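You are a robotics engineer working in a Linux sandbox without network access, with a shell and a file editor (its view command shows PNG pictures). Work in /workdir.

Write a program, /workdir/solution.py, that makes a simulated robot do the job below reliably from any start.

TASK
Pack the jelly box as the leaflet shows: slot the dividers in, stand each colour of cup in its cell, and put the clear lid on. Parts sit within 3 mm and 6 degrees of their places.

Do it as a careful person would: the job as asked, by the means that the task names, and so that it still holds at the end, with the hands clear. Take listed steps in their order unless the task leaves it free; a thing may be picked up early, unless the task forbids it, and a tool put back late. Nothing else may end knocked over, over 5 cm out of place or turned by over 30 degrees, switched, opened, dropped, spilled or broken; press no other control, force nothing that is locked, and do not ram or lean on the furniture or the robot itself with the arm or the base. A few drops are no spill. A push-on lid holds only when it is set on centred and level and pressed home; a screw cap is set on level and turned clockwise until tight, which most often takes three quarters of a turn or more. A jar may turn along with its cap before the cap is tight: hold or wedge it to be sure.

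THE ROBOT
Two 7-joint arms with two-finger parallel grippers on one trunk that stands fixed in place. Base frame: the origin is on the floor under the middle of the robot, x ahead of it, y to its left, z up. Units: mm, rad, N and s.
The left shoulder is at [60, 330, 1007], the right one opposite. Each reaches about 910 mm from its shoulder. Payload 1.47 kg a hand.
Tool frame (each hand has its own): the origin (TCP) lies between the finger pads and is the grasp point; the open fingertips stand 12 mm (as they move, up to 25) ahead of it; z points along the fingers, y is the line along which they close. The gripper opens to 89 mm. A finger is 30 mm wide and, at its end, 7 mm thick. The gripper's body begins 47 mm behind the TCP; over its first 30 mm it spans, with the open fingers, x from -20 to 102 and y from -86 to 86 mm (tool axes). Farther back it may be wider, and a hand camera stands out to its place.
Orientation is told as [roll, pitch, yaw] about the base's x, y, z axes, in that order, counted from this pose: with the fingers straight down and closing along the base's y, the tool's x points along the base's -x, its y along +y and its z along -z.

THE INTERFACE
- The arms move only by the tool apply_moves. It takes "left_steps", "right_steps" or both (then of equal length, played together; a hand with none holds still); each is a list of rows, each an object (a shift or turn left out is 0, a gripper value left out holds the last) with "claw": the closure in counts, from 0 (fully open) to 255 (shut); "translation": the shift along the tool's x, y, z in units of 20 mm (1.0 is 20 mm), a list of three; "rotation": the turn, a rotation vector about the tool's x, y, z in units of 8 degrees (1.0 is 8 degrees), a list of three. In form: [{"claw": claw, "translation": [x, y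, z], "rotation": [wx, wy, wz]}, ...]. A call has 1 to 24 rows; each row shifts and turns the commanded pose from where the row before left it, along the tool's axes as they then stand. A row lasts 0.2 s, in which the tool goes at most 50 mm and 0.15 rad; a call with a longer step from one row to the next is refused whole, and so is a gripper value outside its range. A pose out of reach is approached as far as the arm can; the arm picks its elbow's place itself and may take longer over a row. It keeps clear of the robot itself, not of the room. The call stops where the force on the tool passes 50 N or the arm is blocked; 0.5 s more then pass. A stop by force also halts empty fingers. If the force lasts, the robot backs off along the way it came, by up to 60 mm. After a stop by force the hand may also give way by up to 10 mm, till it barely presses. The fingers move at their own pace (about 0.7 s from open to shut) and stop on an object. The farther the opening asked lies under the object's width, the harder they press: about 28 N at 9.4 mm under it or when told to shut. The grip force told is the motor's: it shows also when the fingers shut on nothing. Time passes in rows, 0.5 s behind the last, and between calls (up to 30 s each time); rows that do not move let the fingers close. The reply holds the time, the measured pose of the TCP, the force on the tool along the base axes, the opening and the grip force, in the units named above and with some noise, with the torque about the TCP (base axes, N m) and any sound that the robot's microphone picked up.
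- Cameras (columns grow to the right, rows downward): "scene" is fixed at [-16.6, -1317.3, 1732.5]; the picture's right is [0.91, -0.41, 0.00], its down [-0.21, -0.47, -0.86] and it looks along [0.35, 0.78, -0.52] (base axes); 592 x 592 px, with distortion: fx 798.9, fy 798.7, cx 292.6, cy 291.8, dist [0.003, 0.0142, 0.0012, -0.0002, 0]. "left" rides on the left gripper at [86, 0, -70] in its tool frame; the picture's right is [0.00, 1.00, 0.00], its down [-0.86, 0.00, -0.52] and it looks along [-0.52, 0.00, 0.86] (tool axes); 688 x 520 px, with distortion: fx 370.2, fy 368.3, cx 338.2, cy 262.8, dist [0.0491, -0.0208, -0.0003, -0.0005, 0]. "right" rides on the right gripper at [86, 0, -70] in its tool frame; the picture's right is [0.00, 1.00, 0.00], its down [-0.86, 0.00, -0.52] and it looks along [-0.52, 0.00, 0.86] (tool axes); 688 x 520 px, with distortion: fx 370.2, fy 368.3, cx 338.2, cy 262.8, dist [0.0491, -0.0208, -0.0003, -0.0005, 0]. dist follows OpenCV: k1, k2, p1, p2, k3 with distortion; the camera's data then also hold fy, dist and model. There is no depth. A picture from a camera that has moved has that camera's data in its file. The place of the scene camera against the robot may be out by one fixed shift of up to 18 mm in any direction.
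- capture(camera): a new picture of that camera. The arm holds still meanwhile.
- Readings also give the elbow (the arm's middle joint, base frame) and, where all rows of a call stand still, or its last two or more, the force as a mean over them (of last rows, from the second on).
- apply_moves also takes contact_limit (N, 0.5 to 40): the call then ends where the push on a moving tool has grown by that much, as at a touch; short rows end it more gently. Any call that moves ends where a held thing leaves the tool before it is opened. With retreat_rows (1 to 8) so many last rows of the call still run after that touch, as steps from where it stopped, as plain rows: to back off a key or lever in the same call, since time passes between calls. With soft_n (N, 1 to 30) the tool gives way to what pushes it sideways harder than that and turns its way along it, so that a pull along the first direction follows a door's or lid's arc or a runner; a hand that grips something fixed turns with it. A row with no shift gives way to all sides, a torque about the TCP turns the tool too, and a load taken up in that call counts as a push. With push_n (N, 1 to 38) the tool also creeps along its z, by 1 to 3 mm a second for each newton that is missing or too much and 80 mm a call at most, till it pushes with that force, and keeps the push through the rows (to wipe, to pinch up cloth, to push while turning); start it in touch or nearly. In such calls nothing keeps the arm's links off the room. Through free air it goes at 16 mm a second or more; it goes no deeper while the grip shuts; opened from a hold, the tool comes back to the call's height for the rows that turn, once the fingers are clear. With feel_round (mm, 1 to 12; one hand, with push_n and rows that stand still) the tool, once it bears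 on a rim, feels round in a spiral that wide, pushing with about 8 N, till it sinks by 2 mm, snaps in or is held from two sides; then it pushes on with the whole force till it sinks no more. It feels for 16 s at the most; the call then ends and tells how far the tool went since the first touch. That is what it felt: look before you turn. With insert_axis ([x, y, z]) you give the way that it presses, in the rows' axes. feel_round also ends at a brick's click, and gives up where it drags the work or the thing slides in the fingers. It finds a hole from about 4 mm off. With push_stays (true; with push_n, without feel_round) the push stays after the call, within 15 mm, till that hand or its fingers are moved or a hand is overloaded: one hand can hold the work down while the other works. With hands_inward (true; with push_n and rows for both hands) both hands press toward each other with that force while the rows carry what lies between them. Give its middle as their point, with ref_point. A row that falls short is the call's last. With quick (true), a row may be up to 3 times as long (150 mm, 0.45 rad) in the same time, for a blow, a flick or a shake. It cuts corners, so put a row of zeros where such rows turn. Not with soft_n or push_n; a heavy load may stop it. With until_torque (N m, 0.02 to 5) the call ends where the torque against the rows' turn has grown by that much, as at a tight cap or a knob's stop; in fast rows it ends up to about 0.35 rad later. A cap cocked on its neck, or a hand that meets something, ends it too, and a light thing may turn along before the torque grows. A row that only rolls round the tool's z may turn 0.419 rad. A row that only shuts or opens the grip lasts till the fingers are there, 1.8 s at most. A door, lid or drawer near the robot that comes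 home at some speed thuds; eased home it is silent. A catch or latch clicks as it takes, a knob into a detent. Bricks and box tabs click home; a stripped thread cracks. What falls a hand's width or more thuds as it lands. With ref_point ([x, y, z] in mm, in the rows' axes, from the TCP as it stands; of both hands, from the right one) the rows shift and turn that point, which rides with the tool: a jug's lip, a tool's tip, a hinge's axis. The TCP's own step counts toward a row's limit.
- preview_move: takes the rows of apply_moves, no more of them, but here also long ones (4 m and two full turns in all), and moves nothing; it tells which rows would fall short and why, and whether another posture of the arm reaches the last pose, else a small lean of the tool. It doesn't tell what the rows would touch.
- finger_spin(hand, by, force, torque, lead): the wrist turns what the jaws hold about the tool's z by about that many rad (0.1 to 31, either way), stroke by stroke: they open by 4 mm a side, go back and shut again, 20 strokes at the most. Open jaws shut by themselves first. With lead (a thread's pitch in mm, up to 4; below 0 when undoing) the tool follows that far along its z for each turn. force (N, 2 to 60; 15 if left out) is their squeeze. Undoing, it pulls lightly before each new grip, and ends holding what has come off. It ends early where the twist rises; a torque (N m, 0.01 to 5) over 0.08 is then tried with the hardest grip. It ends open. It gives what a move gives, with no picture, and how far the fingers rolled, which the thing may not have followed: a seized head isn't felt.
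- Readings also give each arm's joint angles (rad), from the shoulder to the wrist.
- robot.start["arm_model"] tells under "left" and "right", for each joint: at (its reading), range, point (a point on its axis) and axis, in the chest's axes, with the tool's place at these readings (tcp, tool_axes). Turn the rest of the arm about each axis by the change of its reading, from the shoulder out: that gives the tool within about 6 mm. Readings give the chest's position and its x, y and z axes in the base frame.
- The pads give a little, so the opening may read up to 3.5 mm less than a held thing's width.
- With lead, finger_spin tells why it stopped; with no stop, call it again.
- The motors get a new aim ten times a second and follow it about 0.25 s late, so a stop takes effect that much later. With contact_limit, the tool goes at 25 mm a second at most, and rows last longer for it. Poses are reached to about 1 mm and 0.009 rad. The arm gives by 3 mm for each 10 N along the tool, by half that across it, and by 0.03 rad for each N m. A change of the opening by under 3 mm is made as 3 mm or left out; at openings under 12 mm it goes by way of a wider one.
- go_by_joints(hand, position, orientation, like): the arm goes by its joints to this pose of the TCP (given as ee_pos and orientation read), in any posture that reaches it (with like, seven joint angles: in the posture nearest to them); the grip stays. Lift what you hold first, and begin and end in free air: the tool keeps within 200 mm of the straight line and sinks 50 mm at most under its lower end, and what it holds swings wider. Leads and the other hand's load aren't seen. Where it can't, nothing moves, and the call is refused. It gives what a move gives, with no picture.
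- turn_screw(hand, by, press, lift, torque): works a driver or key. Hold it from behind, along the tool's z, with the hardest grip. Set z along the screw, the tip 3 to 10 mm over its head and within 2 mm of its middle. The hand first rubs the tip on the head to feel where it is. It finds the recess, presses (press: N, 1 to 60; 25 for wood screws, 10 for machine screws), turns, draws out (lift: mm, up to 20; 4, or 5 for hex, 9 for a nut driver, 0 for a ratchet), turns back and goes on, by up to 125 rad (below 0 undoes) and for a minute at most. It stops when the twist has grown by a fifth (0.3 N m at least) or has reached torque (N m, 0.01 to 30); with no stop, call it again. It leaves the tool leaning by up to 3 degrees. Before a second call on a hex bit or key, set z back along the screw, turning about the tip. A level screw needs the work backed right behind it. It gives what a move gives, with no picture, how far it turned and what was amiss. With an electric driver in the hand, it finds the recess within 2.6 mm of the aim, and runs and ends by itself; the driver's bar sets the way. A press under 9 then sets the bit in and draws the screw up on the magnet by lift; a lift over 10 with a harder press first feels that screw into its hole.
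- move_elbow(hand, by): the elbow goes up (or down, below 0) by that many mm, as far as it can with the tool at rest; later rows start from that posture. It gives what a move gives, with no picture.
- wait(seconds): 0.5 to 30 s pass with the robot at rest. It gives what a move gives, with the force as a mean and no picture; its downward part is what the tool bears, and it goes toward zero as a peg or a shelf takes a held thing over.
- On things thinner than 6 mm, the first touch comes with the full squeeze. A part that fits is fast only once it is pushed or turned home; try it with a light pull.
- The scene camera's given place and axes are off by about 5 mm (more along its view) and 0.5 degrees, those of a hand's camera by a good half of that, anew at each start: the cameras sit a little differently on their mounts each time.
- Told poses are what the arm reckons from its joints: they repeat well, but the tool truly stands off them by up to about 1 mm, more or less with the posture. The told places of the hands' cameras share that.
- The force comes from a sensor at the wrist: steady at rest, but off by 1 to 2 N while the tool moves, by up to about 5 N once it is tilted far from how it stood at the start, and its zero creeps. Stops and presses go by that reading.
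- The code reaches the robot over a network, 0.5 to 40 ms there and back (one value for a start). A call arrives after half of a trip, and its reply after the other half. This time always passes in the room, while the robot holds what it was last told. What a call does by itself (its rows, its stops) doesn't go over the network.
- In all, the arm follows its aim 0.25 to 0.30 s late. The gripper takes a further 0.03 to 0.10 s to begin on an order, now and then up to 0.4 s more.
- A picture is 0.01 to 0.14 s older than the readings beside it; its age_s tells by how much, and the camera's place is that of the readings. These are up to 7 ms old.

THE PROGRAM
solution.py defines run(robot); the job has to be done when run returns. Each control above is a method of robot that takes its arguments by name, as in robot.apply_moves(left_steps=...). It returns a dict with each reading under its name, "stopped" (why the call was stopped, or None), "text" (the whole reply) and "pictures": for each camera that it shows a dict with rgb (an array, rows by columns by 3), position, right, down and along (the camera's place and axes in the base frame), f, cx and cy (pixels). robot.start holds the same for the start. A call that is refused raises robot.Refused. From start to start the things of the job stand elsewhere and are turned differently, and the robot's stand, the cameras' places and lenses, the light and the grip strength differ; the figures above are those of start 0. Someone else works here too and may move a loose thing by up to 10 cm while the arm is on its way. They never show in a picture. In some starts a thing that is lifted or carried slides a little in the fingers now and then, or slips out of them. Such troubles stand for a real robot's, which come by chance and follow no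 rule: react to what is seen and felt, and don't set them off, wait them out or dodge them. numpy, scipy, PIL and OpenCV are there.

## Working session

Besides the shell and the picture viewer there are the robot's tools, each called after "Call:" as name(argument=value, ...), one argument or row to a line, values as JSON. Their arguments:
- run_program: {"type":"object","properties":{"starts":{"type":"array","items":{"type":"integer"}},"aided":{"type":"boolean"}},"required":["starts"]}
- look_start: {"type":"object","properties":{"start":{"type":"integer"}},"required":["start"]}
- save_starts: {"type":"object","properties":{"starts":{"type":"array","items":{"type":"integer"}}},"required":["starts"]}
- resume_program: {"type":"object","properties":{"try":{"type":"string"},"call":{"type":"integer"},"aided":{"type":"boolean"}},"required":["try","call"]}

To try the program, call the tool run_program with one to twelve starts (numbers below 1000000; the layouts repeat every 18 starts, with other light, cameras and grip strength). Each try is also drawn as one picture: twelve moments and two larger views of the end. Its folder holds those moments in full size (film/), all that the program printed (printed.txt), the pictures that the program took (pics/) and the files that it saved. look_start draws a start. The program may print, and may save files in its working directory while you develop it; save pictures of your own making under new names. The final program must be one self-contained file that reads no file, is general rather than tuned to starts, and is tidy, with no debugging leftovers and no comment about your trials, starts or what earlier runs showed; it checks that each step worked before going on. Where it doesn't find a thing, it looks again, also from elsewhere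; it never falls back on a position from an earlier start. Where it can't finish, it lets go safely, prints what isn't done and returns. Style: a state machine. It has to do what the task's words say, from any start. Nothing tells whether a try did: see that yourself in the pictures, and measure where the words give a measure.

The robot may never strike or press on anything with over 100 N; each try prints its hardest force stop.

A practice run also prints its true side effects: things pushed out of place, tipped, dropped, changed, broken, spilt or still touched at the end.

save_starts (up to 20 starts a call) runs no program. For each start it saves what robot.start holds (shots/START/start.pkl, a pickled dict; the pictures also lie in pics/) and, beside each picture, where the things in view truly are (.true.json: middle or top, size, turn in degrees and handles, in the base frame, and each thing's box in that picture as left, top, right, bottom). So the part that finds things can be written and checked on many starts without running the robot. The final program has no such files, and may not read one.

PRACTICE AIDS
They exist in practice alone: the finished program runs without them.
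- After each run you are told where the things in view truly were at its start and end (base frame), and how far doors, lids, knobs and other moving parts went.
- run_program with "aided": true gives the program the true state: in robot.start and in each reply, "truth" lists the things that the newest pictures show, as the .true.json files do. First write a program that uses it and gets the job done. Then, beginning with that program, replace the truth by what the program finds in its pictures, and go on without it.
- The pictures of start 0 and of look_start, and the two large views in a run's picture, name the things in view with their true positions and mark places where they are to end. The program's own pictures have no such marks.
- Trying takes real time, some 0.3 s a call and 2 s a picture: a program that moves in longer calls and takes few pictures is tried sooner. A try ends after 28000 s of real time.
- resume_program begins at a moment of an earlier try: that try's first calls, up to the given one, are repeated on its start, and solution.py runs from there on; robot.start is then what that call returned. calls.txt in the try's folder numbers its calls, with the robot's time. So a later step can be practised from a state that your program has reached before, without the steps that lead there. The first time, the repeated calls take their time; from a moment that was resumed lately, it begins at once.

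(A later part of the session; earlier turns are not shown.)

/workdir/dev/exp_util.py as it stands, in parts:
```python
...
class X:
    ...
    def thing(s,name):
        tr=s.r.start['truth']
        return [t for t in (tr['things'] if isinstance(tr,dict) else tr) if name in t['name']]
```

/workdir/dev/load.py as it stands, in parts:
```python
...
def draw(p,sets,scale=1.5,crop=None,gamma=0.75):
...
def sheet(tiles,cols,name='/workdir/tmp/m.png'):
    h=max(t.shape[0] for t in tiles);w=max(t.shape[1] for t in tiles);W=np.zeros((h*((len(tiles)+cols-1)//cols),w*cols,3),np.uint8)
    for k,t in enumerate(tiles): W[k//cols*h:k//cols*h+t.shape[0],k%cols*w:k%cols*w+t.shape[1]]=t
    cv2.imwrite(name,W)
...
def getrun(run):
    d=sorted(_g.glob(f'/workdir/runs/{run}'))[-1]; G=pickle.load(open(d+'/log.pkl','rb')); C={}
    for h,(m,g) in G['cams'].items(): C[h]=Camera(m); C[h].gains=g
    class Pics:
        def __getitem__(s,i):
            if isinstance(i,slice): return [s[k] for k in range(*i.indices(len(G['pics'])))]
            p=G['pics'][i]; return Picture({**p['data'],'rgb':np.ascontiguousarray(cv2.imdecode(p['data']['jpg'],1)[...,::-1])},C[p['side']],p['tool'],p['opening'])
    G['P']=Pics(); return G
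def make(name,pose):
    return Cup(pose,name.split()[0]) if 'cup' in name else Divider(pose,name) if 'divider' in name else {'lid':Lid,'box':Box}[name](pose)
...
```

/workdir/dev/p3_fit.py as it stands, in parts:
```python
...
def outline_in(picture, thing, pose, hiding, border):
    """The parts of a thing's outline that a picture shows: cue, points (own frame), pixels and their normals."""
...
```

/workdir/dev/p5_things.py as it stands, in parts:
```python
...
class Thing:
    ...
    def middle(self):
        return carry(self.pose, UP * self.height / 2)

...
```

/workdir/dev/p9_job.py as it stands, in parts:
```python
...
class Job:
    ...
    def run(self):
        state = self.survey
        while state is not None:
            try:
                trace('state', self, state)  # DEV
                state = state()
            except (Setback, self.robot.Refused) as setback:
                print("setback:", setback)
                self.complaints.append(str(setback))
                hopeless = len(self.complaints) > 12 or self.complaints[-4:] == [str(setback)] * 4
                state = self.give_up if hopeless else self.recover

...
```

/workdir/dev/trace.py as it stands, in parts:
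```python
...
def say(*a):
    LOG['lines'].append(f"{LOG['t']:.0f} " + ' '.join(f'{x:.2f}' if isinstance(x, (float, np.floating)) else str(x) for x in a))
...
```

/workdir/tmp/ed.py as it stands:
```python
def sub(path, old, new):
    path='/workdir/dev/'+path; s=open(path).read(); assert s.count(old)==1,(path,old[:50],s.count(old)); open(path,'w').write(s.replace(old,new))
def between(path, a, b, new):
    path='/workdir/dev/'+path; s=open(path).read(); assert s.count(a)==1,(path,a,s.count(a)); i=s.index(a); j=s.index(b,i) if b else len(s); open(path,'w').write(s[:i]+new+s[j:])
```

```bash
cd /workdir && wc -l runs/008_start*/log.txt && grep -v -E "== (align|set_down|let_go|carry|grasp|inspect|choose|verify)| leg " runs/008_start0/log.txt | cut -c1-170 | head -150
```

```text
  1147 runs/008_start0/log.txt
  1089 runs/008_start2/log.txt
  2236 total
0 == survey p0 cpu0
75 == find_table p24 cpu2
75 table 767.50 [623.1  17.5 767.5] 0.46
75 == calibrate_cameras p24 cpu13
112 cal [627.9  16.8 769.3] [1.  1.  1.  1.  1.  0.9 0.8] [ 0.3 -2.2 -4.7]
112 == recover p31 cpu16
112 == survey p31 cpu16
192 == find_table p53 cpu18
192 table 767.50 [623.6  16.  767.5] 0.51
192 == calibrate_cameras p53 cpu28
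227 cal [627.8  16.6 769.4] [1.  1.  1.  1.  0.9 0.8 0.8] [ 0.9 -0.3 -0.3]
240 touch True 773.39 [-0.2 -0.2  0.7]
242 cal [627.8  16.6 769.4] [1.  1.  1.  1.  0.9 0.8 0.8] [ 0. -0.  0.]
275 cal [628.7  16.8 769.4] [0.9 1.  1.  1.  0.9 1.  0.9] [0.3 0.4 4.9]
275 == recognise p67 cpu36
275 lon [0.96, 0.7]
275 sho [0.98, 0.98]
275 sho [0.98, 0.95]
275 sho [0.95, 0.56]
275 [('red', 0, 1.0), ('gre', 0, 1.0), ('gre', 0, 1.0), ('red', 0, 0.98), ('pur', 0, 0.97), ('ora', 0, 0.95), ('pur', 0, 0.93), ('ora', 0, 0.76)]
275 world lon[0.7 0.5 0.7] sho[ 0.9 -0.1  0.4] sho[ 1.6 -0.2  0.4] sho[0.6 0.1 1.2] lid[0.3 0.2 0.2] red[-1.  -2.   0.4] gre[ 0.  -2.   0.4] gre[-2.   0.   0.4] red[-1.  
310 fit long divider p68 [101  90] [112  90] moved [ 0.1  0.1 -0.2] [ 0.  -0.2 -0.1] err[0.6 0.6 0.4] tilt 0/0 yaw-0.2
316 fit long divider p69 [100  90 105] [112  90 106] moved [-1.4 -0.1  0.3] [0. 0. 0.] err[ 0.7 -0.8  0.7] tilt 0/0 yaw-0.2
322 grip long divider right cost 25 42 [0.3 0.3 0.3] 2.30 24.40 
332 held long divider p70 [30] [30] moved [-0. -0.  2.] [0.  1.5 0. ] err[0.9 0.4 2.8] tilt 2/0 yaw0.0
332 fit box p70 [176] [187] moved [-0.2 -0.3  0. ] [ 0.   0.  -0.2] err[0.4 0.2 0.4] tilt 0/0 yaw-0.3
334 held long divider p71 [30] [30] moved [ 0.1 -0.   0. ] [0. 0. 0.] err[0.7 0.2 2.7] tilt 0/2 yaw-0.5
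334 fit box p71 [152] [159] moved [0.1 0.1 0. ] [0. 0. 0.] err[0.3 0.3 0.4] tilt 0/0 yaw-0.3
348 down 0.50 [0.5 0.6] [  0.3   0.    4.2 700.   10.   20. ]
359 fit box p73 [304] [314] moved [ 1.  -0.6  0. ] [0.  0.  0.3] err[0.9 0.3 0.4] tilt 0/0 yaw0.0
359 fit box p73 [160] [178] moved [0.1 0.2 0. ] [ 0.  0. -0.] err[0.7 0.5 0.4] tilt 0/0 yaw0.0
359 fit long divider p73 [89 88] [112  90] moved [-0.6  0.3 -0.4] [0.  0.3 0.3] err[ 0.6 -1.1  0. ] tilt 0/0 yaw-0.0
359 seat long divider [-0.6  0.1 -0.4] [0.  0.3]
368 fit short divider p75 [54 54] [60 54] moved [ 0.3  0.6 -0.8] [ 0.  -0.2  0.3] err[ 0.3  0.3 -0.4] tilt 0/0 yaw0.1
374 fit short divider p76 [60 54 48] [60 54 54] moved [-0.6 -0.2  0.5] [-0.  -0.5 -0.1] err[ 0.5 -0.3  0.1] tilt 1/0 yaw-0.1
379 grip short divider right cost 0 17 [ 0.5 -0.1 -0.1] 2.30 24.60 
387 held short divider p77 [30] [30] moved [ 0.1  0.  -0. ] [0. 0. 0.] err[ 0.1  0.1 -0.1] tilt 0/1 yaw0.0
387 fit box p77 [292] [292] moved [-0.2  0.1 -0. ] [ 0.  0. -0.] err[0.6 0.2 0.4] tilt 0/0 yaw-0.0
389 held short divider p78 [30] [30] moved [-0.  -0.  -0.2] [0.  0.5 0. ] err[ 0.4 -0.5 -0.2] tilt 0/0 yaw-0.0
389 fit box p78 [198] [255] moved [ 0.3 -0.  -0. ] [ 0.  0. -0.] err[0.6 0.5 0.4] tilt 0/0 yaw-0.0
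413 down -0.70 [ 0.6 -0. ] [ 1.2 -0.8  3.7 90.  40.   0. ]
423 fit box p80 [151] [172] moved [ 0.  -0.6 -0. ] [0.  0.  0.1] err[1.3 0.6 0.4] tilt 0/0 yaw0.0
423 fit box p80 [297] [313] moved [-0.1 -0.4 -0. ] [0. 0. 0.] err[1.7 0.4 0.4] tilt 0/0 yaw0.1
423 fit short divider p80 [48 52] [60 54] moved [-0.6  0.1 -1.5] [ 0.  -0.3  0.1] err[ 0.2 -0.6 -1.1] tilt 0/0 yaw0.1
423 seat short divider [ 0.5  0.  -1.5] [0.1 0.3]
434 fit short divider p82 [54 54] [60 54] moved [ 0.1  0.2 -0.5] [ 0.  -0.2  0.4] err[ 0.4 -0.1 -0.1] tilt 0/0 yaw0.0
436 fit short divider p83 [54 54 54] [60 54 54] moved [ 0.2  0.1 -0.1] [ 0.  -0.1  0. ] err[ 0.4  0.1 -0.3] tilt 0/0 yaw0.0
441 grip short divider right cost 0 11 [-0.8 -0.8  0.2] 2.30 24.70 
455 held short divider p84 [30] [30] moved [ 1.1  0.  -1.2] [-0.  3.  0.] err[ 0.7 -0.6  1.3] tilt 3/4 yaw-0.1
455 fit box p84 [250] [272] moved [ 0.2  0.5 -0. ] [ 0.   0.  -0.2] err[1.2 0.7 0.4] tilt 0/0 yaw-0.2
457 held short divider p85 [30] [30] moved [-0.1 -0.  -0.2] [0.  0.5 0. ] err[ 0.7 -0.7  1.7] tilt 0/1 yaw0.4
457 fit box p85 [204] [238] moved [ 0.2  0.4 -0. ] [0.  0.  0.2] err[0.8 0.8 0.4] tilt 0/0 yaw-0.0
473 down 1.00 [0.1 0.8] [ -1.   -0.5   4.2   0.  -30.    0. ]
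484 fit box p87 [119] [156] moved [-0.1  0.2 -0. ] [0.  0.  0.1] err[ 0.6 -0.3  0.4] tilt 0/0 yaw0.1
484 fit box p87 [277] [291] moved [ 0.8 -0.2 -0. ] [ 0.   0.  -0.2] err[0.8 0.6 0.4] tilt 0/0 yaw-0.1
484 fit short divider p87 [54 48] [60 54] moved [-0.1 -1.3  1.2] [ 0.  -0.3  0. ] err[0.9 0.7 1.6] tilt 0/0 yaw-0.0
484 seat short divider [-0.2 -0.6  1.2] [0.1 0.3]
495 fit short divider p89 [54 54] [60 54] moved [-0.3  1.2 -1.7] [-0.  -0.1  0. ] err[ 0.4 -0.2 -0.6] tilt 0/0 yaw-0.1
497 fit short divider p90 [54 50 54] [60 54 60] moved [ 0.1  0.2 -0.5] [-0.  0.  0.] err[ 0.2 -0.1 -1.1] tilt 0/0 yaw-0.1
502 grip short divider right cost 20 55 [ 0.7 -0.1 -0.3] 2.30 24.50 
511 held short divider p91 [30] [30] moved [ 0.8  0.  -0. ] [0. 0. 0.] err[ 1.1 -0.5 -0.8] tilt 0/0 yaw0.1
511 fit box p91 [248] [252] moved [-1.2  0.1 -0. ] [0. 0. 0.] err[ 0.8 -0.7  0.4] tilt 0/0 yaw-0.1
514 held short divider p92 [30] [30] moved [-0.  0. -0.] [0. 0. 0.] err[ 1.4 -0.9 -0.3] tilt 0/0 yaw0.0
514 fit box p92 [212] [229] moved [-0.1  0.  -0. ] [ 0.   0.  -0.1] err[ 0.7 -0.8  0.4] tilt 0/0 yaw-0.2
529 down -0.90 [-0.   0.7] [ -0.2  -0.5   3.9 -40.   70.  -10. ]
541 fit box p94 [173] [207] moved [ 1.  -0.4 -0. ] [0.  0.  0.2] err[1.1 0.2 0.4] tilt 0/0 yaw0.0
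541 fit box p94 [279] [287] moved [-0.   0.1 -0. ] [ 0.  0. -0.] err[1.  0.2 0.4] tilt 0/0 yaw-0.0
541 fit short divider p94 [46 52] [58 52] moved [-1.   0.6 -1.3] [-0.   0.4 -0.1] err[ 0.9  0.3 -0.9] tilt 0/0 yaw-0.3
541 seat short divider [ 1.1  0.4 -1.3] [0.3 0.4]
549 fit purple cup p96 [144 144] [144 144] moved [-0.3  1.1 -1.1] [0. 0. 0.] err[ 0.7  0.1 -0.7] tilt 0/0
551 fit purple cup p97 [143 144 129] [144 144 144] moved [0.  0.  0.2] [0. 0. 0.] err[ 0.7  0.1 -0.5] tilt 0/0
557 grip purple cup right cost 0 10 [-0.6  0.4 -0.5] 36.00 9.30 
562 held purple cup p98 [64] [104] moved [3.4 0.4 0.5] [ -0.  -12.6   0. ] err[0.6 3.6 6.4] tilt 13/2
562 fit box p98 [141] [172] moved [-0.   0.4 -0. ] [ 0.   0.  -0.1] err[0.6 0.2 0.4] tilt 0/0 yaw-0.1
565 held purple cup p99 [87] [104] moved [-4.1  0.  -9.2] [ 0.  12.1 -0. ] err[-0.2  1.1 -1.3] tilt 12/13
565 fit box p99 [108] [120] moved [ 0.2  0.3 -0. ] [0. 0. 0.] err[0.3 0.4 0.4] tilt 0/0 yaw-0.1
573 down -1.30 [-0.1  0.1] [ -0.4  -0.6   2.7  80.  -20.  -10. ]
584 fit box p101 [93] [127] moved [-0.5 -0.8 -0. ] [0.  0.  0.1] err[ 1.1 -0.1  0.4] tilt 0/0 yaw0.0
584 fit box p101 [188] [232] moved [ 0.2  0.4 -0. ] [ 0.   0.  -0.1] err[0.6 0.2 0.4] tilt 0/0 yaw-0.1
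584 fit purple cup p101 [140 144] [144 144] moved [-1.7 -0.4 -1.1] [0. 0. 0.] err[ 0.3 -0.  -0.7] tilt 0/0
584 seat purple cup [-1.5 -0.1 -1.1] [0. 0.]
592 fit green cup p103 [144 142] [144 144] moved [ 2.3  0.  -1.4] [0. 0. 0.] err[ 0.3  0.  -1. ] tilt 0/0
594 fit green cup p104 [144 143 137] [144 144 144] moved [ 0.  -0.1  0.3] [0. 0. 0.] err[ 0.3 -0.  -0.7] tilt 0/0
600 grip green cup right cost 0 12 [-0.4  0.2  0.9] 36.50 8.60 
607 held green cup p105 [76] [109] moved [ 7.9 -0.2 -4.7] [-0.  -5.1  0. ] err[ 1.5  8.4 -5.7] tilt 5/1
607 fit box p105 [164] [197] moved [ 0.  -0.1 -0. ] [0.  0.  0.1] err[0.7 0.2 0.4] tilt 0/0 yaw-0.0
609 held green cup p106 [78] [110] moved [-1.6  0.2  1.5] [ 0.   0.9 -0. ] err[ 1.2  5.3 -5. ] tilt 1/5
609 fit box p106 [142] [187] moved [-0.1  0.1 -0. ] [ 0.  0. -0.] err[0.6 0.1 0.4] tilt 0/0 yaw-0.1
620 down -4.30 [0.1 0.6] [ -0.1  -0.3   3.   40.  -10.   10. ]
631 fit box p108 [123] [144] moved [ 0.3 -0.1 -0. ] [0.  0.  0.1] err[0.7 0.4 0.4] tilt 0/0 yaw-0.0
631 fit box p108 [146] [186] moved [ 0.8  0.3 -0. ] [ 0.   0.  -0.1] err[0.5 1.1 0.4] tilt 0/0 yaw-0.1
631 fit green cup p108 [133 143] [144 144] moved [-6.6  0.7 -0.8] [0. 0. 0.] err[ 0.6  0.3 -0.4] tilt 0/0
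631 seat green cup [-7.6  0.5 -0.8] [0. 0.]
638 fit green cup p110 [141 136] [144 144] moved [-0.  -0.3 -0.1] [0. 0. 0.] err[ 0.9  0.3 -0.6] tilt 0/0
641 fit green cup p111 [139 136 143] [144 144 144] moved [0.  0.1 0. ] [0. 0. 0.] err[ 0.8  0.3 -0.6] tilt 0/0
647 grip green cup right cost 0 18 [-0.6  0.  -0.2] 36.50 9.60 
652 held green cup p112 [67] [108] moved [ 8.7 -0.1 -5.7] [ 0.  -5.5 -0. ] err[ 1.   8.1 -5.8] tilt 5/0
652 fit box p112 [166] [199] moved [-1.1 -0.1 -0. ] [ 0.  0. -0.] err[0.5 0.  0.4] tilt 0/0 yaw-0.1
655 held green cup p113 [73] [110] moved [-1.6  0.   1.4] [-0.  1.  0.] err[ 1.   6.2 -5.5] tilt 1/5
655 fit box p113 [156] [187] moved [ 0. -0. -0.] [0.  0.  0.1] err[0.5 0.  0.4] tilt 0/0 yaw-0.0
666 down -4.90 [0.2 0.2] [  0.    0.4   3.  -50.    0.    0. ]
677 fit box p115 [122] [144] moved [ 0.2 -0.6 -0. ] [ 0.  0. -0.] err[1.1 0.2 0.4] tilt 0/0 yaw-0.0
677 fit box p115 [150] [186] moved [ 0.3  0.6 -0. ] [ 0.  0. -0.] err[0.5 0.5 0.4] tilt 0/0 yaw-0.1
677 fit green cup p115 [134 143] [144 144] moved [-7.3  0.  -1.6] [0. 0. 0.] err[ 0.3 -0.5 -1.2] tilt 0/0
677 seat green cup [-7.8 -0.  -1.6] [0. 0.]
683 fit green cup p117 [141 137] [144 144] moved [ 0.2  0.1 -0.3] [0. 0. 0.] err[ 0.2 -0.3 -1.5] tilt 0/0
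687 fit green cup p118 [141 133 140] [144 144 144] moved [-0.1 -0.   0.5] [0. 0. 0.] err[ 0.2 -0.4 -1. ] tilt 0/0
692 grip green cup right cost 0 20 [-0.3 -0.4 -0.2] 36.00 7.90 
698 held green cup p119 [69] [106] moved [ 7.9 -0.1 -5.5] [-0.  -5.1  0. ] err[ 1.2  8.2 -6. ] tilt 5/0
698 fit box p119 [164] [200] moved [-0.6 -0.1 -0. ] [0. 0. 0.] err[ 0.6 -0.1  0.4] tilt 0/0 yaw-0.1
700 held green cup p120 [74] [106] moved [-1.6  0.1  1.4] [ 0.  1. -0.] err[ 0.4  6.3 -5.5] tilt 1/5
700 fit box p120 [150] [191] moved [ 0.2  0.  -0. ] [ 0.  0. -0.] err[0.5 0.  0.4] tilt 0/0 yaw-0.1
710 down -5.00 [0.6 0.4] [  0.2   0.2   3.1 -20.   50.    0. ]
720 fit box p122 [122] [141] moved [ 0.7 -0.2 -0. ] [0.  0.  0.1] err[0.7 0.7 0.4] tilt 0/0 yaw-0.0
720 fit box p122 [149] [189] moved [ 0.6  0.1 -0. ] [ 0.   0.  -0.1] err[0.7 1.3 0.4] tilt 0/0 yaw-0.1
720 fit green cup p122 [136 143] [144 144] moved [-6.9  0.1 -0.5] [0. 0. 0.] err[ 1.1 -0.1 -0.2] tilt 0/0
720 seat green cup [-8.2  0.3 -0.5] [0. 0.]
727 fit green cup p124 [142 141] [144 144] moved [-0.2  0.  -0.6] [0. 0. 0.] err[ 1.1 -0.3 -0.8] tilt 0/0
731 fit green cup p125 [144 141 141] [144 144 144] moved [0.  0.  0.2] [0. 0. 0.] err[ 1.  -0.3 -0.5] tilt 0/0
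736 grip green cup right cost 0 20 [-0.2  0.4 -0.8] 36.50 9.30 
742 held green cup p126 [69] [108] moved [ 8.  -0.2 -6.7] [-0.  -4.9 -0. ] err[ 1.5  8.1 -6. ] tilt 5/1
742 fit box p126 [161] [198] moved [-1.3  0.  -0. ] [0. 0. 0.] err[ 0.6 -0.   0.4] tilt 0/0 yaw-0.1
744 held green cup p127 [69] [110] moved [-0.9  0.2  0.9] [ 0.   0.4 -0. ] err[ 0.6  6.3 -5.7] tilt 1/5
744 fit box p127 [147] [188] moved [ 0.1  0.1 -0. ] [0.  0.  0.1] err[0.5 0.1 0.4] tilt 0/0 yaw-0.0
756 down -5.20 [0.2 0.4] [ -0.4  -0.3   2.9  20.  -40.   10. ]
767 fit box p129 [125] [144] moved [ 0.3 -0.4 -0. ] [0.  0.  0.1] err[0.9 0.4 0.4] tilt 0/0 yaw0.0
767 fit box p129 [147] [187] moved [ 0.3  0.4 -0. ] [ 0.   0.  -0.2] err[0.5 0.7 0.4] tilt 0/0 yaw-0.1
767 fit green cup p129 [136 143] [144 144] moved [-8.6  0.1 -0.9] [0. 0. 0.] err[ 0.2 -0.7 -0.5] tilt 0/0
767 seat green cup [-9.2 -0.  -0.9] [0. 0.]
773 fit green cup p131 [140 133] [144 144] moved [ 0.1 -0.2  0.4] [0. 0. 0.] err[ 0.4 -0.7 -0.2] tilt 0/0
776 fit green cup p132 [140 131 116] [144 144 144] moved [-0.1 -0.1  0.3] [0. 0. 0.] err[ 0.5 -0.7  0.1] tilt 0/0
782 grip green cup right cost 0 18 [ 0.6  0.  -0.1] 35.70 10.10 
787 held green cup p133 [66] [104] moved [0.3 0.4 0.4] [ 0.  -5.8 -0. ] err[ 1.3 -0.3  0.3] tilt 6/0
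787 fit box p133 [107] [131] moved [-0.1 -0.5 -0. ] [0.  0.  0.1] err[1.  0.5 0.4] tilt 0/0 yaw-0.0
790 held green cup p134 [81] [104] moved [ 3.1  0.  -7.8] [-0.   1.9  0. ] err[ 1.5 -3.7 -2.3] tilt 2/3
790 fit box p134 [115] [125] moved [-1.1 -0.4 -0. ] [ 0.  0. -0.] err[ 1.4 -0.5  0.4] tilt 0/0 yaw-0.1
800 down -2.50 [-0.2  0.5] [ -0.3   0.1   3.   10.  -50.    0. ]
810 fit box p136 [260] [284] moved [ 0.9  0.5 -0. ] [ 0.   0.  -0.1] err[0.9 0.4 0.4] tilt 0/0 yaw-0.1
810 fit box p136 [124] [159] moved [-0.4 -0.2 -0. ] [ 0.  0. -0.] err[ 1.  -0.   0.4] tilt 0/0 yaw-0.1
810 fit green cup p136 [ 85 143] [144 144] moved [-3.8 -0.7 -0.4] [0. 0. 0.] err[1.4 0.  0. ] tilt 0/0
810 seat green cup [ 3.3  0.3 -0.4] [0. 0.]
817 fit green cup p138 [143  86] [144 144] moved [-0.   0.2 -0.7] [0. 0. 0.] err[ 1.6  0.1 -0.7] tilt 0/0
821 fit green cup p139 [143  80 135] [144 144 144] moved [ 0.  -0.1  0.3] [0. 0. 0.] err[ 1.5  0.  -0.3] tilt 0/0
826 grip green cup right cost 0 15 [-0.2 -0.2  0.3] 36.50 9.50 
832 held green cup p140 [60] [108] moved [ 9.9 -0.  -6.9] [ 0.  -5.3  0. ] err[  1.  -10.6  -7.1] tilt 5/1
832 fit box p140 [108] [131] moved [ 0.3 -0.  -0. ] [0. 0. 0.] err[1.  0.3 0.4] tilt 0/0 yaw-0.1
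834 held green cup p141 [18] [64] moved [-1.7 -0.2  3.8] [-0.  23.7  0. ] err[ 0.1 -8.  -3.6] tilt 24/6
834 fit box p141 [110] [135] moved [-0.9  0.1 -0. ] [ 0.   0.  -0.1] err[ 0.9 -0.6  0.4] tilt 0/0 yaw-0.2
842 down 20.30 [-0.2  0.3] [  0.   -0.5   2.6 100.  -50.  -20. ]
842 caught at [18.8 57.4 -0. ] nudge [-0.3 -1.   0. ]
```

```bash
cd /workdir && cat >> dev/load.py <<'E'
def truepose(G,i,thing):
    n=thing.name.replace(' cup',' jelly cup'); c=[t for t in G['pics'][i]['truth'] if n in t['name']]
    return min(c,key=lambda t:np.linalg.norm(thing.middle()-t['centre'])) if c else None
def marks(p,thing,pose=None):
    o=[px for _,_,px,_ in outline_in(p,thing,thing.pose if pose is None else pose,(),1)]
    return np.vstack(o) if o else np.zeros((0,2))
E
cat > tmp/a1.py <<'E'
exec(open('/workdir/dev/load.py').read())
G=getrun('008_start0')
tiles=[]; seen=set()
for e in G['events']:
    if e['kind']=='held' and 'cup' in e['name'] and (e['n']-1 in (98,105,133) or (e['name'] not in seen and e['n']>140)):
        seen.add(e['name']); p=G['P'][e['n']-1]; d=make(e['name'],e['before'])
        tiles.append(draw(p,[(marks(p,d),(0,255,255)),(marks(p,d,e['after']),(0,0,255))],scale=2,crop=(220,200,460,440))); print(e['n']-1,e['name'])
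sheet(tiles[:6],3)
E
python3 tmp/a1.py
```

```text
98 purple cup
105 green cup
133 green cup
148 orange cup
446 red cup
```

View /workdir/tmp/m.png

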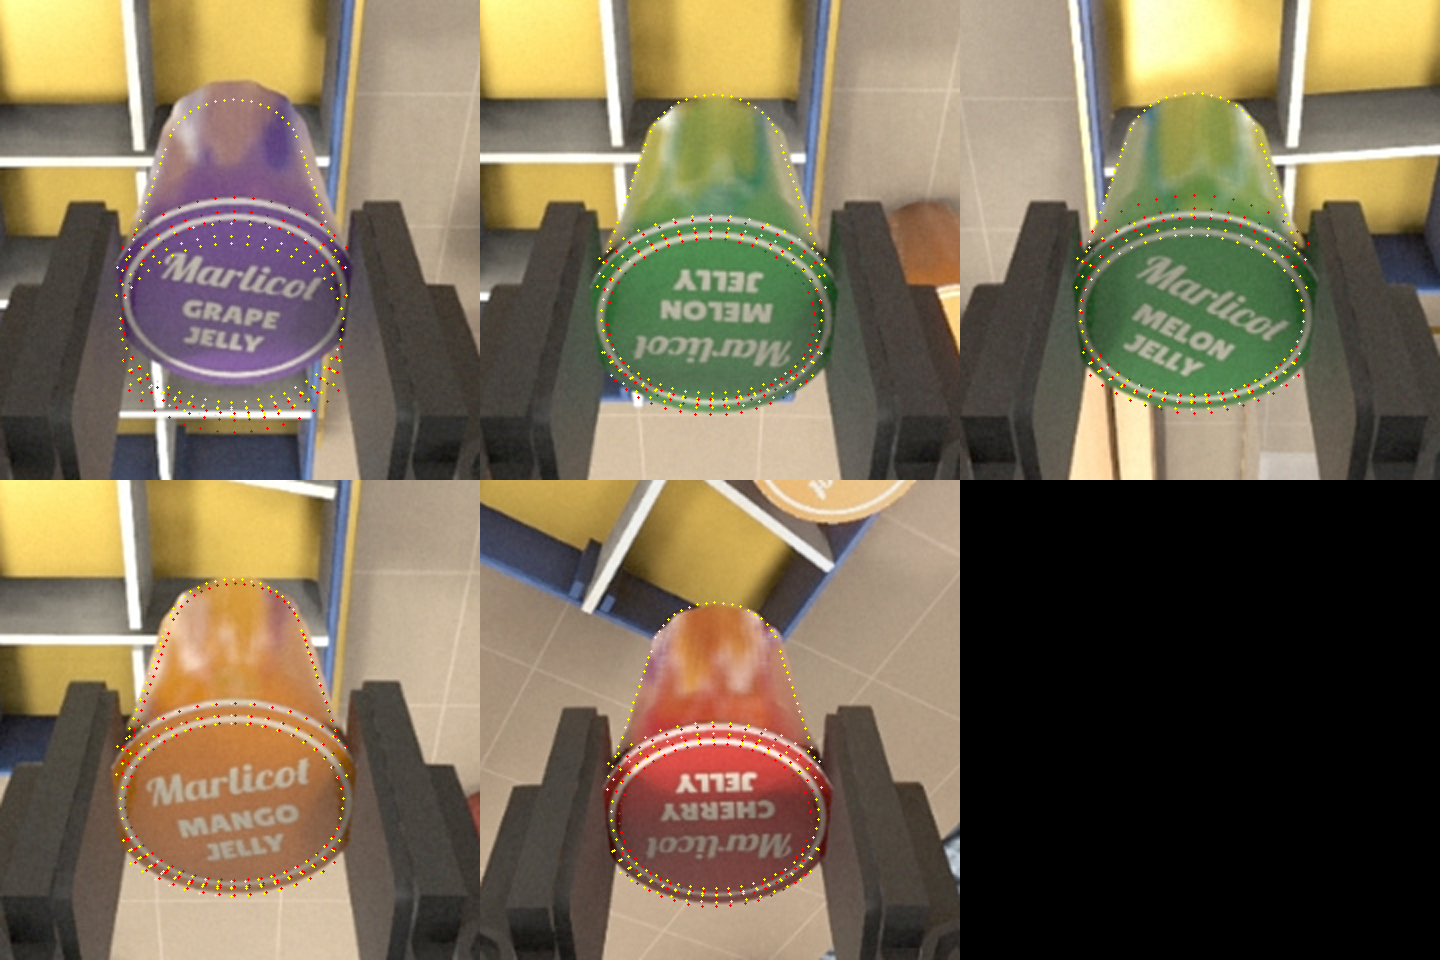

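```bash
cd /workdir && sed -i 's/^                print("setback:", setback)\n                self.complaints/XX/' dev/p9_job.py && python3 - <<'E'
exec(open('/workdir/tmp/ed.py').read())
sub('p9_job.py','''                self.complaints.append(str(setback))
''','''                say('SETBACK', setback)  # DEV
                self.complaints.append(str(setback))
''')
E
grep -E "grip orange|grip red|recover|world|caught" runs/008_start0/log.txt | cut -c1-130 | awk 'NR<6 || NR>30' | head -50; echo; grep -E "grip|recover|caught|seat" runs/008_start2/log.txt | cut -c1-130 | head -24
```

```text
112 == recover p31 cpu16
275 world lon[0.7 0.5 0.7] sho[ 0.9 -0.1  0.4] sho[ 1.6 -0.2  0.4] sho[0.6 0.1 1.2] lid[0.3 0.2 0.2] red[-1.  -2.   0.4] gre[ 0.  
842 caught at [18.8 57.4 -0. ] nudge [-0.3 -1.   0. ]
880 grip orange cup right cost 0 12 [-0.5 -0.7 -0.5] 35.70 9.60 
933 grip orange cup right cost 0 15 [-0.7 -0.7 -0.3] 36.50 9.50 
2063 grip orange cup left cost 0 13 [ 0.1  0.1 -0.6] 36.50 9.20 
2105 grip orange cup left cost 0 12 [-0.1 -0.7  0.4] 36.00 10.00 
2148 grip orange cup left cost 0 12 [ 0.2 -0.3 -0.2] 36.50 9.40 
2192 grip orange cup left cost 0 12 [ 0.6  0.5 -1.1] 36.50 10.40 
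2233 grip orange cup left cost 0 13 [ 0.8  0.5 -0.2] 36.50 9.10 
2276 grip orange cup left cost 0 12 [ 0.7 -0.2 -0.8] 36.00 10.10 
2289 caught at [ 5.3 -5.   0. ] nudge [-0.7  0.7  0. ]
2327 grip orange cup left cost 0 13 [-0.3 -0.6 -0.1] 36.00 8.80 
2368 grip orange cup left cost 0 12 [-0.5  0.7 -0.3] 36.00 8.30 
2411 grip orange cup left cost 0 12 [-0.4 -0.  -0.2] 36.00 8.30 
2455 grip orange cup left cost 0 13 [-0.3  0.1  0.7] 36.00 8.50 
2498 grip orange cup left cost 0 12 [ 0.1 -0.  -0. ] 36.50 9.10 
2543 grip orange cup left cost 0 12 [ 0.4 -1.2 -0.6] 36.50 10.60 
2557 caught at [11.5 -8.7  0. ] nudge [-0.8  0.6  0. ]
2597 grip orange cup left cost 0 13 [-0.6  0.  -0.3] 36.00 8.70 
2641 grip red cup left cost 0 12 [ 0.1 -0.4  0.2] 36.50 9.40 
2656 caught at [-13.3  -9.4   0. ] nudge [0.8 0.6 0. ]
2664 caught at [-16.5   1.2   0. ] nudge [1.8 0.5 0. ]
2672 caught at [ -1.7 -25.4   0. ] nudge [1.9 1.5 0. ]
2712 grip red cup left cost 0 14 [-0.5 -0.5  0.1] 36.00 10.00 
2754 grip red cup left cost 0 12 [-0.2  0.1  0.4] 36.50 9.50 
2800 grip red cup left cost 0 12 [ 0.5  0.3 -0.3] 36.50 10.20 
2844 grip red cup left cost 0 12 [ 0.4  0.2 -0.5] 36.00 8.00 

207 grip long divider left cost 0 17 [ 0.4  0.2 -0.7] 2.30 22.60 
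241 seat long divider [ 0.9  0.6 -1.1] [0.2 0.2]
257 grip short divider left cost 10 18 [-0.3 -0.5 -0.3] 2.30 22.70 
292 seat short divider [-0.8 -0.5 -0.6] [0.3 0.1]
308 grip short divider left cost 10 34 [-0.1 -0.5  0.1] 2.30 22.90 
349 seat short divider [-0.9 -0.3 -1.8] [0.2 0. ]
356 == recover p61 cpu64
482 grip short divider left cost 10 29 [ 0.5 -0.6 -0.1] 2.30 23.20 
513 seat short divider [-0.2  0.  -0.4] [0.3 0.1]
530 grip purple cup left cost 0 11 [-0.4 -0.1  0.4] 35.90 9.10 
562 seat purple cup [ 6.4  0.2 -1.8] [0. 0.]
578 grip purple cup left cost 0 9 [0.2 0.1 0.7] 35.90 9.90 
606 seat purple cup [-1.2  6.1 -1.6] [0. 0.]
619 grip purple cup left cost 0 9 [-0.3  0.2  0. ] 35.50 9.20 
647 seat purple cup [-0.   5.9 -2. ] [0. 0.]
661 grip purple cup left cost 0 9 [ 0.2 -0.7  0.8] 35.50 10.10 
690 seat purple cup [-0.8  6.4 -2. ] [0. 0.]
705 grip purple cup left cost 0 9 [ 0.8 -0.2  0.1] 35.50 9.50 
733 seat purple cup [-0.1  6.9 -2. ] [0. 0.]
747 grip purple cup left cost 0 10 [ 0.3  0.5 -0.3] 35.50 9.90 
774 seat purple cup [-0.6  6.3 -2.5] [0. 0.]
787 grip purple cup left cost 0 9 [ 0.  -0.2  0. ] 35.50 9.80 
814 seat purple cup [-0.2  3.7 -1.6] [0. 0.]
828 grip purple cup left cost 0 9 [0.2 1.1 0.5] 35.50 9.50 
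```

View /workdir/runs/008_start0/film.png

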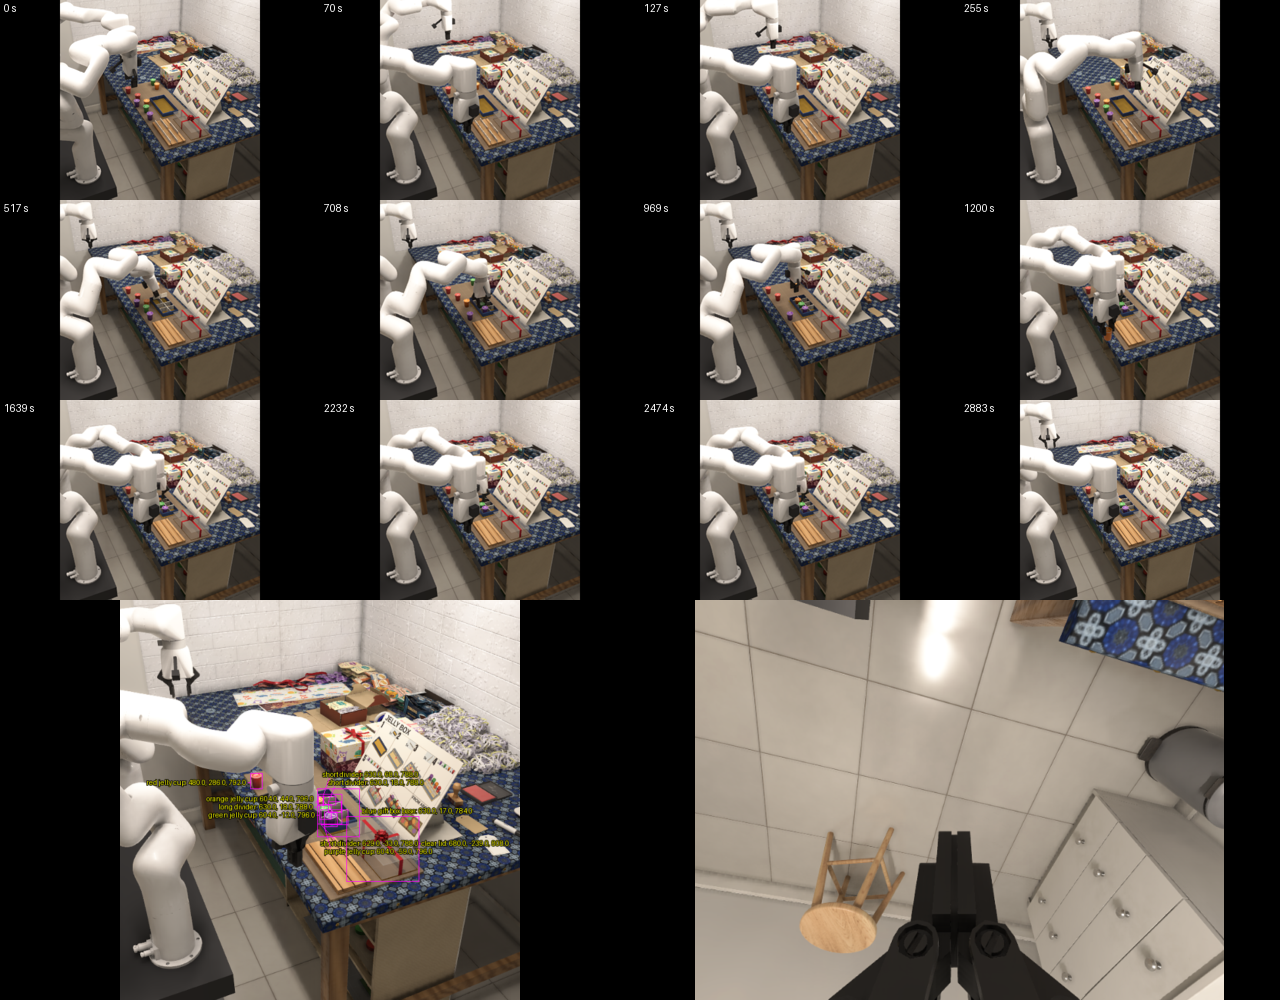

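```bash
cd /workdir && n=$(grep -n "== recover" runs/008_start0/log.txt | sed -n 2p | cut -d: -f1); sed -n "$((n-8)),$((n+45))p" runs/008_start0/log.txt | grep -v " leg " | cut -c1-210; grep -n "== recover" runs/008_start0/log.txt;  grep -B8 -A3 "== recover" runs/008_start2/log.txt | tail -13 | cut -c1-150
```

```text
1006 fit orange cup p165 [134 139] [144 144] moved [-8.4 -0.8 -0.9] [0. 0. 0.] err[ 0.6  0.  -0.5] tilt 0/0
1006 seat orange cup [ 7.2 -4.2 -0.9] [0. 0.]
1006 == choose p166 cpu93
1006 == inspect p166 cpu93
1013 fit orange cup p167 [135 137] [144 144] moved [ 0.1  0.2 -0.2] [0. 0. 0.] err[ 0.7 -0.2 -0.7] tilt 0/0
1013 == grasp p168 cpu94
1016 fit orange cup p168 [134 133 104] [144 144 144] moved [0.  0.1 0.2] [0. 0. 0.] err[ 0.8 -0.3 -0.5] tilt 0/0
1022 grip orange cup right cost 0 14 [-0.1  0.6 -0. ] 36.50 8.80 
1023 == recover p169 cpu94
1024 == survey p169 cpu94
1116 == recognise p193 cpu96
1116 [('gre', 0, 1.0), ('red', 0, 0.99), ('red', 0, 0.97), ('pur', 0, 0.91), ('ora', 0, 0.83)]
1116 [('ora', 0, 0.43)]
1116 world lon[ 0.8 -1.7  0. ] sho[ 0.3 -0.1 -1.1] sho[1.3 0.  1.6] sho[-0.5 -1.  -0.9] pur[ 1.  -0.4 -0.7] gre[ 1.1 -2.  -0.2] lid[ 0.3 -0.4  0.6] gre[0.  1.  0.4] red[-1.  -2.   0.4] red[-1.  -2.   0.4] pur[ 
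1116 == choose p193 cpu118
1116 == inspect p193 cpu118
1148 fit orange cup p194 [140 144] [144 144] moved [-3.3  0.3 -0.9] [0. 0. 0.] err[-0.3  0.3 -0.5] tilt 0/0
1148 == grasp p195 cpu119
1150 fit orange cup p195 [140 144 144] [144 144 144] moved [ 0.1 -0.1  0.1] [0. 0. 0.] err[-0.2  0.2 -0.4] tilt 0/0
1156 grip orange cup left cost 0 11 [-0.   0.2 -0.3] 36.00 8.20 
1159 == carry p196 cpu119
1162 held orange cup p196 [82] [106] moved [ 8.8  0.1 -6. ] [ 0.  -4.8 -0. ] err[ 0.5 -8.6 -6.5] tilt 5/0
1162 fit box p196 [145] [192] moved [-0.   0.6 -0. ] [ 0.   0.  -0.5] err[ 0.3 -0.1  0.4] tilt 0/0 yaw-0.3
1162 == align p197 cpu119
1164 held orange cup p197 [84] [106] moved [-1.6 -0.1  1.5] [-0.   0.8 -0. ] err[-0.4 -6.2 -5.2] tilt 0/4
1164 fit box p197 [117] [181] moved [ 0.3  0.2 -0. ] [0. 0. 0.] err[0.1 0.2 0.4] tilt 0/0 yaw-0.2
1164 == set_down p198 cpu120
1176 down -5.30 [ 0.6 -0.8] [  0.    0.5   2.8 -50.   10.   10. ]
1176 == let_go p198 cpu120
1179 == verify p198 cpu120
1186 fit box p199 [156] [201] moved [-0.3 -0.2 -0. ] [0. 0. 0.] err[ 0.2 -0.1  0.4] tilt 0/0 yaw-0.2
1186 fit box p199 [140] [201] moved [ 0.3 -0.2 -0. ] [0. 0. 0.] err[0.4 0.3 0.4] tilt 0/0 yaw-0.2
1186 fit orange cup p199 [134 125] [144 144] moved [-6.7  0.8 -0.3] [0. 0. 0.] err[0.7 0.3 0.1] tilt 0/0
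1186 seat orange cup [ 6.7 -0.5 -0.3] [0. 0.]
1186 == choose p200 cpu120
1186 == inspect p200 cpu120
1192 fit orange cup p201 [126 134] [144 144] moved [ 0.  -0.1 -0.2] [0. 0. 0.] err[ 0.6  0.3 -0.1] tilt 0/0
1192 == grasp p202 cpu121
1194 fit orange cup p202 [111 131 134] [144 144 144] moved [ 0.  -0.2  0.1] [0. 0. 0.] err[ 0.4  0.2 -0. ] tilt 0/0
1199 grip orange cup left cost 0 12 [-0.2 -0.   3.1] 47.30 0.10 stopped in row 7 (left hand): the force on the tool changed by as much as was asked; the commanded pose now lies on the row's line, as far along a
1202 == recover p203 cpu121
1202 == survey p203 cpu121
1283 == recognise p227 cpu123
1283 [('gre', 0, 1.0), ('red', 0, 0.94), ('red', 0, 0.94), ('pur', 0, 0.86)]
1283 [('ora', 0, 0.68), ('ora', 0, 0.4)]
1283 world lon[ 0.6 -1.5  0. ] sho[ 0.2  0.1 -1.1] sho[0.9 0.2 1.6] sho[-0.4 -0.8 -0.9] pur[ 0.5 -0.2 -0.7] gre[ 0.9 -0.7 -0.2] lid[ 1.   0.3 -0.5] gre[0.  1.  0.4] red[-1.  -2.   0.4] red[-1.  -2.   0.4] pur[-
1283 == choose p227 cpu151
1283 == inspect p227 cpu152
1322 fit orange cup p228 [130 137] [144 144] moved [-0.7  0.  -0.3] [0. 0. 0.] err[1.3 0.  0.1] tilt 0/0
1322 == grasp p229 cpu152
1324 fit orange cup p229 [130 139 139] [144 144 144] moved [ 0.  -0.  -0.1] [0. 0. 0.] err[ 1.3 -0.  -0.1] tilt 0/0
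1330 grip orange cup right cost 0 11 [-0.7  0.6 -0.7] 36.00 9.30 
6:112 == recover p31 cpu16
355:1023 == recover p169 cpu94
389:1202 == recover p203 cpu121
445:1424 == recover p244 cpu157
--
1986 fit green cup p334 [140 141] [144 144] moved [-5.2 -0.3 -2.3] [0. 0. 0.] err[ 0.6 -0.1 -1.4] tilt 0/0
1986 seat green cup [ 4.3  1.6 -2.3] [0. 0.]
1986 == choose p335 cpu172
1986 == inspect p335 cpu173
1992 fit green cup p336 [134 138] [144 144] moved [-0.  -0.1  0.7] [0. 0. 0.] err[ 0.6  0.1 -0.7] tilt 0/0
1992 == grasp p337 cpu173
1994 fit green cup p337 [137 140 135] [144 144 144] moved [ 0.  -0.   0.1] [0. 0. 0.] err[ 0.6  0.1 -0.6] tilt 0/0
1999 grip green cup left cost 0 13 [ 0.4 -0.8  3.8] 47.20 0.10 stopped in row 7 (left hand): the force on the tool changed by as much as was asked; th
2001 == recover p338 cpu174
2001 == survey p338 cpu174
2096 == recognise p362 cpu175
2096 [('gre', 0, 1.0), ('gre', 0, 0.92), ('ora', 0, 0.83), ('pur', 0, 0.8)]
```

```bash
cd /workdir && cat > tmp/a1.py <<'E'
exec(open('/workdir/dev/load.py').read())
G=getrun('008_start0')
for i in (168,169,170,175,180,181,192,193,194,203,214,215,226,227,228):
    p=G['pics'][i]; print(i,p['side'],p['tool'][:3,3],p['opening'],[ (t['centre'],t['tilt']) for t in p['truth'] if 'orange' in t['name']])
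sheet([draw(G['P'][i],[],scale=0.8) for i in (168,169,180)],3)
E
python3 tmp/a1.py; grep -E "^[0-9]+ 102[0-9]\." runs/008_start0/calls.txt
```

```text
168 right [607.6  50.8 895.1] 47.3 [([607.0, 51.0, 796.0], 0), ([689.0, 257.0, 792.0], 0)]
169 right [ 350.2 -115.4 1160.1] 35.7 [([350.0, -116.0, 1124.0], 0), ([689.0, 257.0, 792.0], 0)]
170 right [ 350.1  -64.9 1160.2] 35.7 [([350.0, -65.0, 1125.0], 0), ([689.0, 257.0, 792.0], 0)]
175 right [ 489.6 -365.1 1159.9] 35.7 [([505.0, -365.0, 1128.0], 25), ([689.0, 257.0, 792.0], 0)]
180 right [ 349.8 -314.7 1160.2] 35.7 [([349.0, -315.0, 1124.0], 0), ([689.0, 257.0, 792.0], 0)]
181 left [ 349.8   84.7 1160.1] 0.0 [([300.0, -520.0, 1044.0], 0), ([689.0, 257.0, 792.0], 0)]
192 left [ 349.8  405.  1160.2] 0.0 [([300.0, -520.0, 1044.0], 0), ([689.0, 257.0, 792.0], 0)]
193 left [668.2 257.1 912.2] 47.3 [([300.0, -520.0, 1044.0], 0), ([689.0, 257.0, 792.0], 0)]
194 left [692.2 233.  912.2] 47.3 [([300.0, -520.0, 1044.0], 0), ([689.0, 257.0, 792.0], 0)]
203 left [ 370.   154.9 1120.4] 0.0 [([300.0, -520.0, 1044.0], 0), ([603.0, 50.0, 796.0], 0)]
214 left [ 369.7  475.4 1120.3] 0.0 [([300.0, -520.0, 1044.0], 0), ([603.0, 50.0, 796.0], 0)]
215 right [ 370.2  -45.1 1120.3] 35.1 [([370.0, -45.0, 1085.0], 0), ([603.0, 50.0, 796.0], 0)]
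226 right [ 370.1 -245.6 1119.9] 35.1 [([370.0, -246.0, 1084.0], 0), ([603.0, 50.0, 796.0], 0)]
227 right [581.2  49.3 916.1] 46.7 [([370.0, -245.0, 23.0], 0), ([603.0, 50.0, 796.0], 0)]
228 right [605.2  25.  916.6] 46.7 [([370.0, -245.0, 23.0], 0), ([603.0, 50.0, 796.0], 0)]
865 1020.5 s apply_moves
866 1021.6 s apply_moves
867 1023.4 s apply_moves
868 1024.3 s apply_moves
869 1025.2 s apply_moves
870 1027.3 s go_by_joints
871 1029.4 s go_by_joints
```

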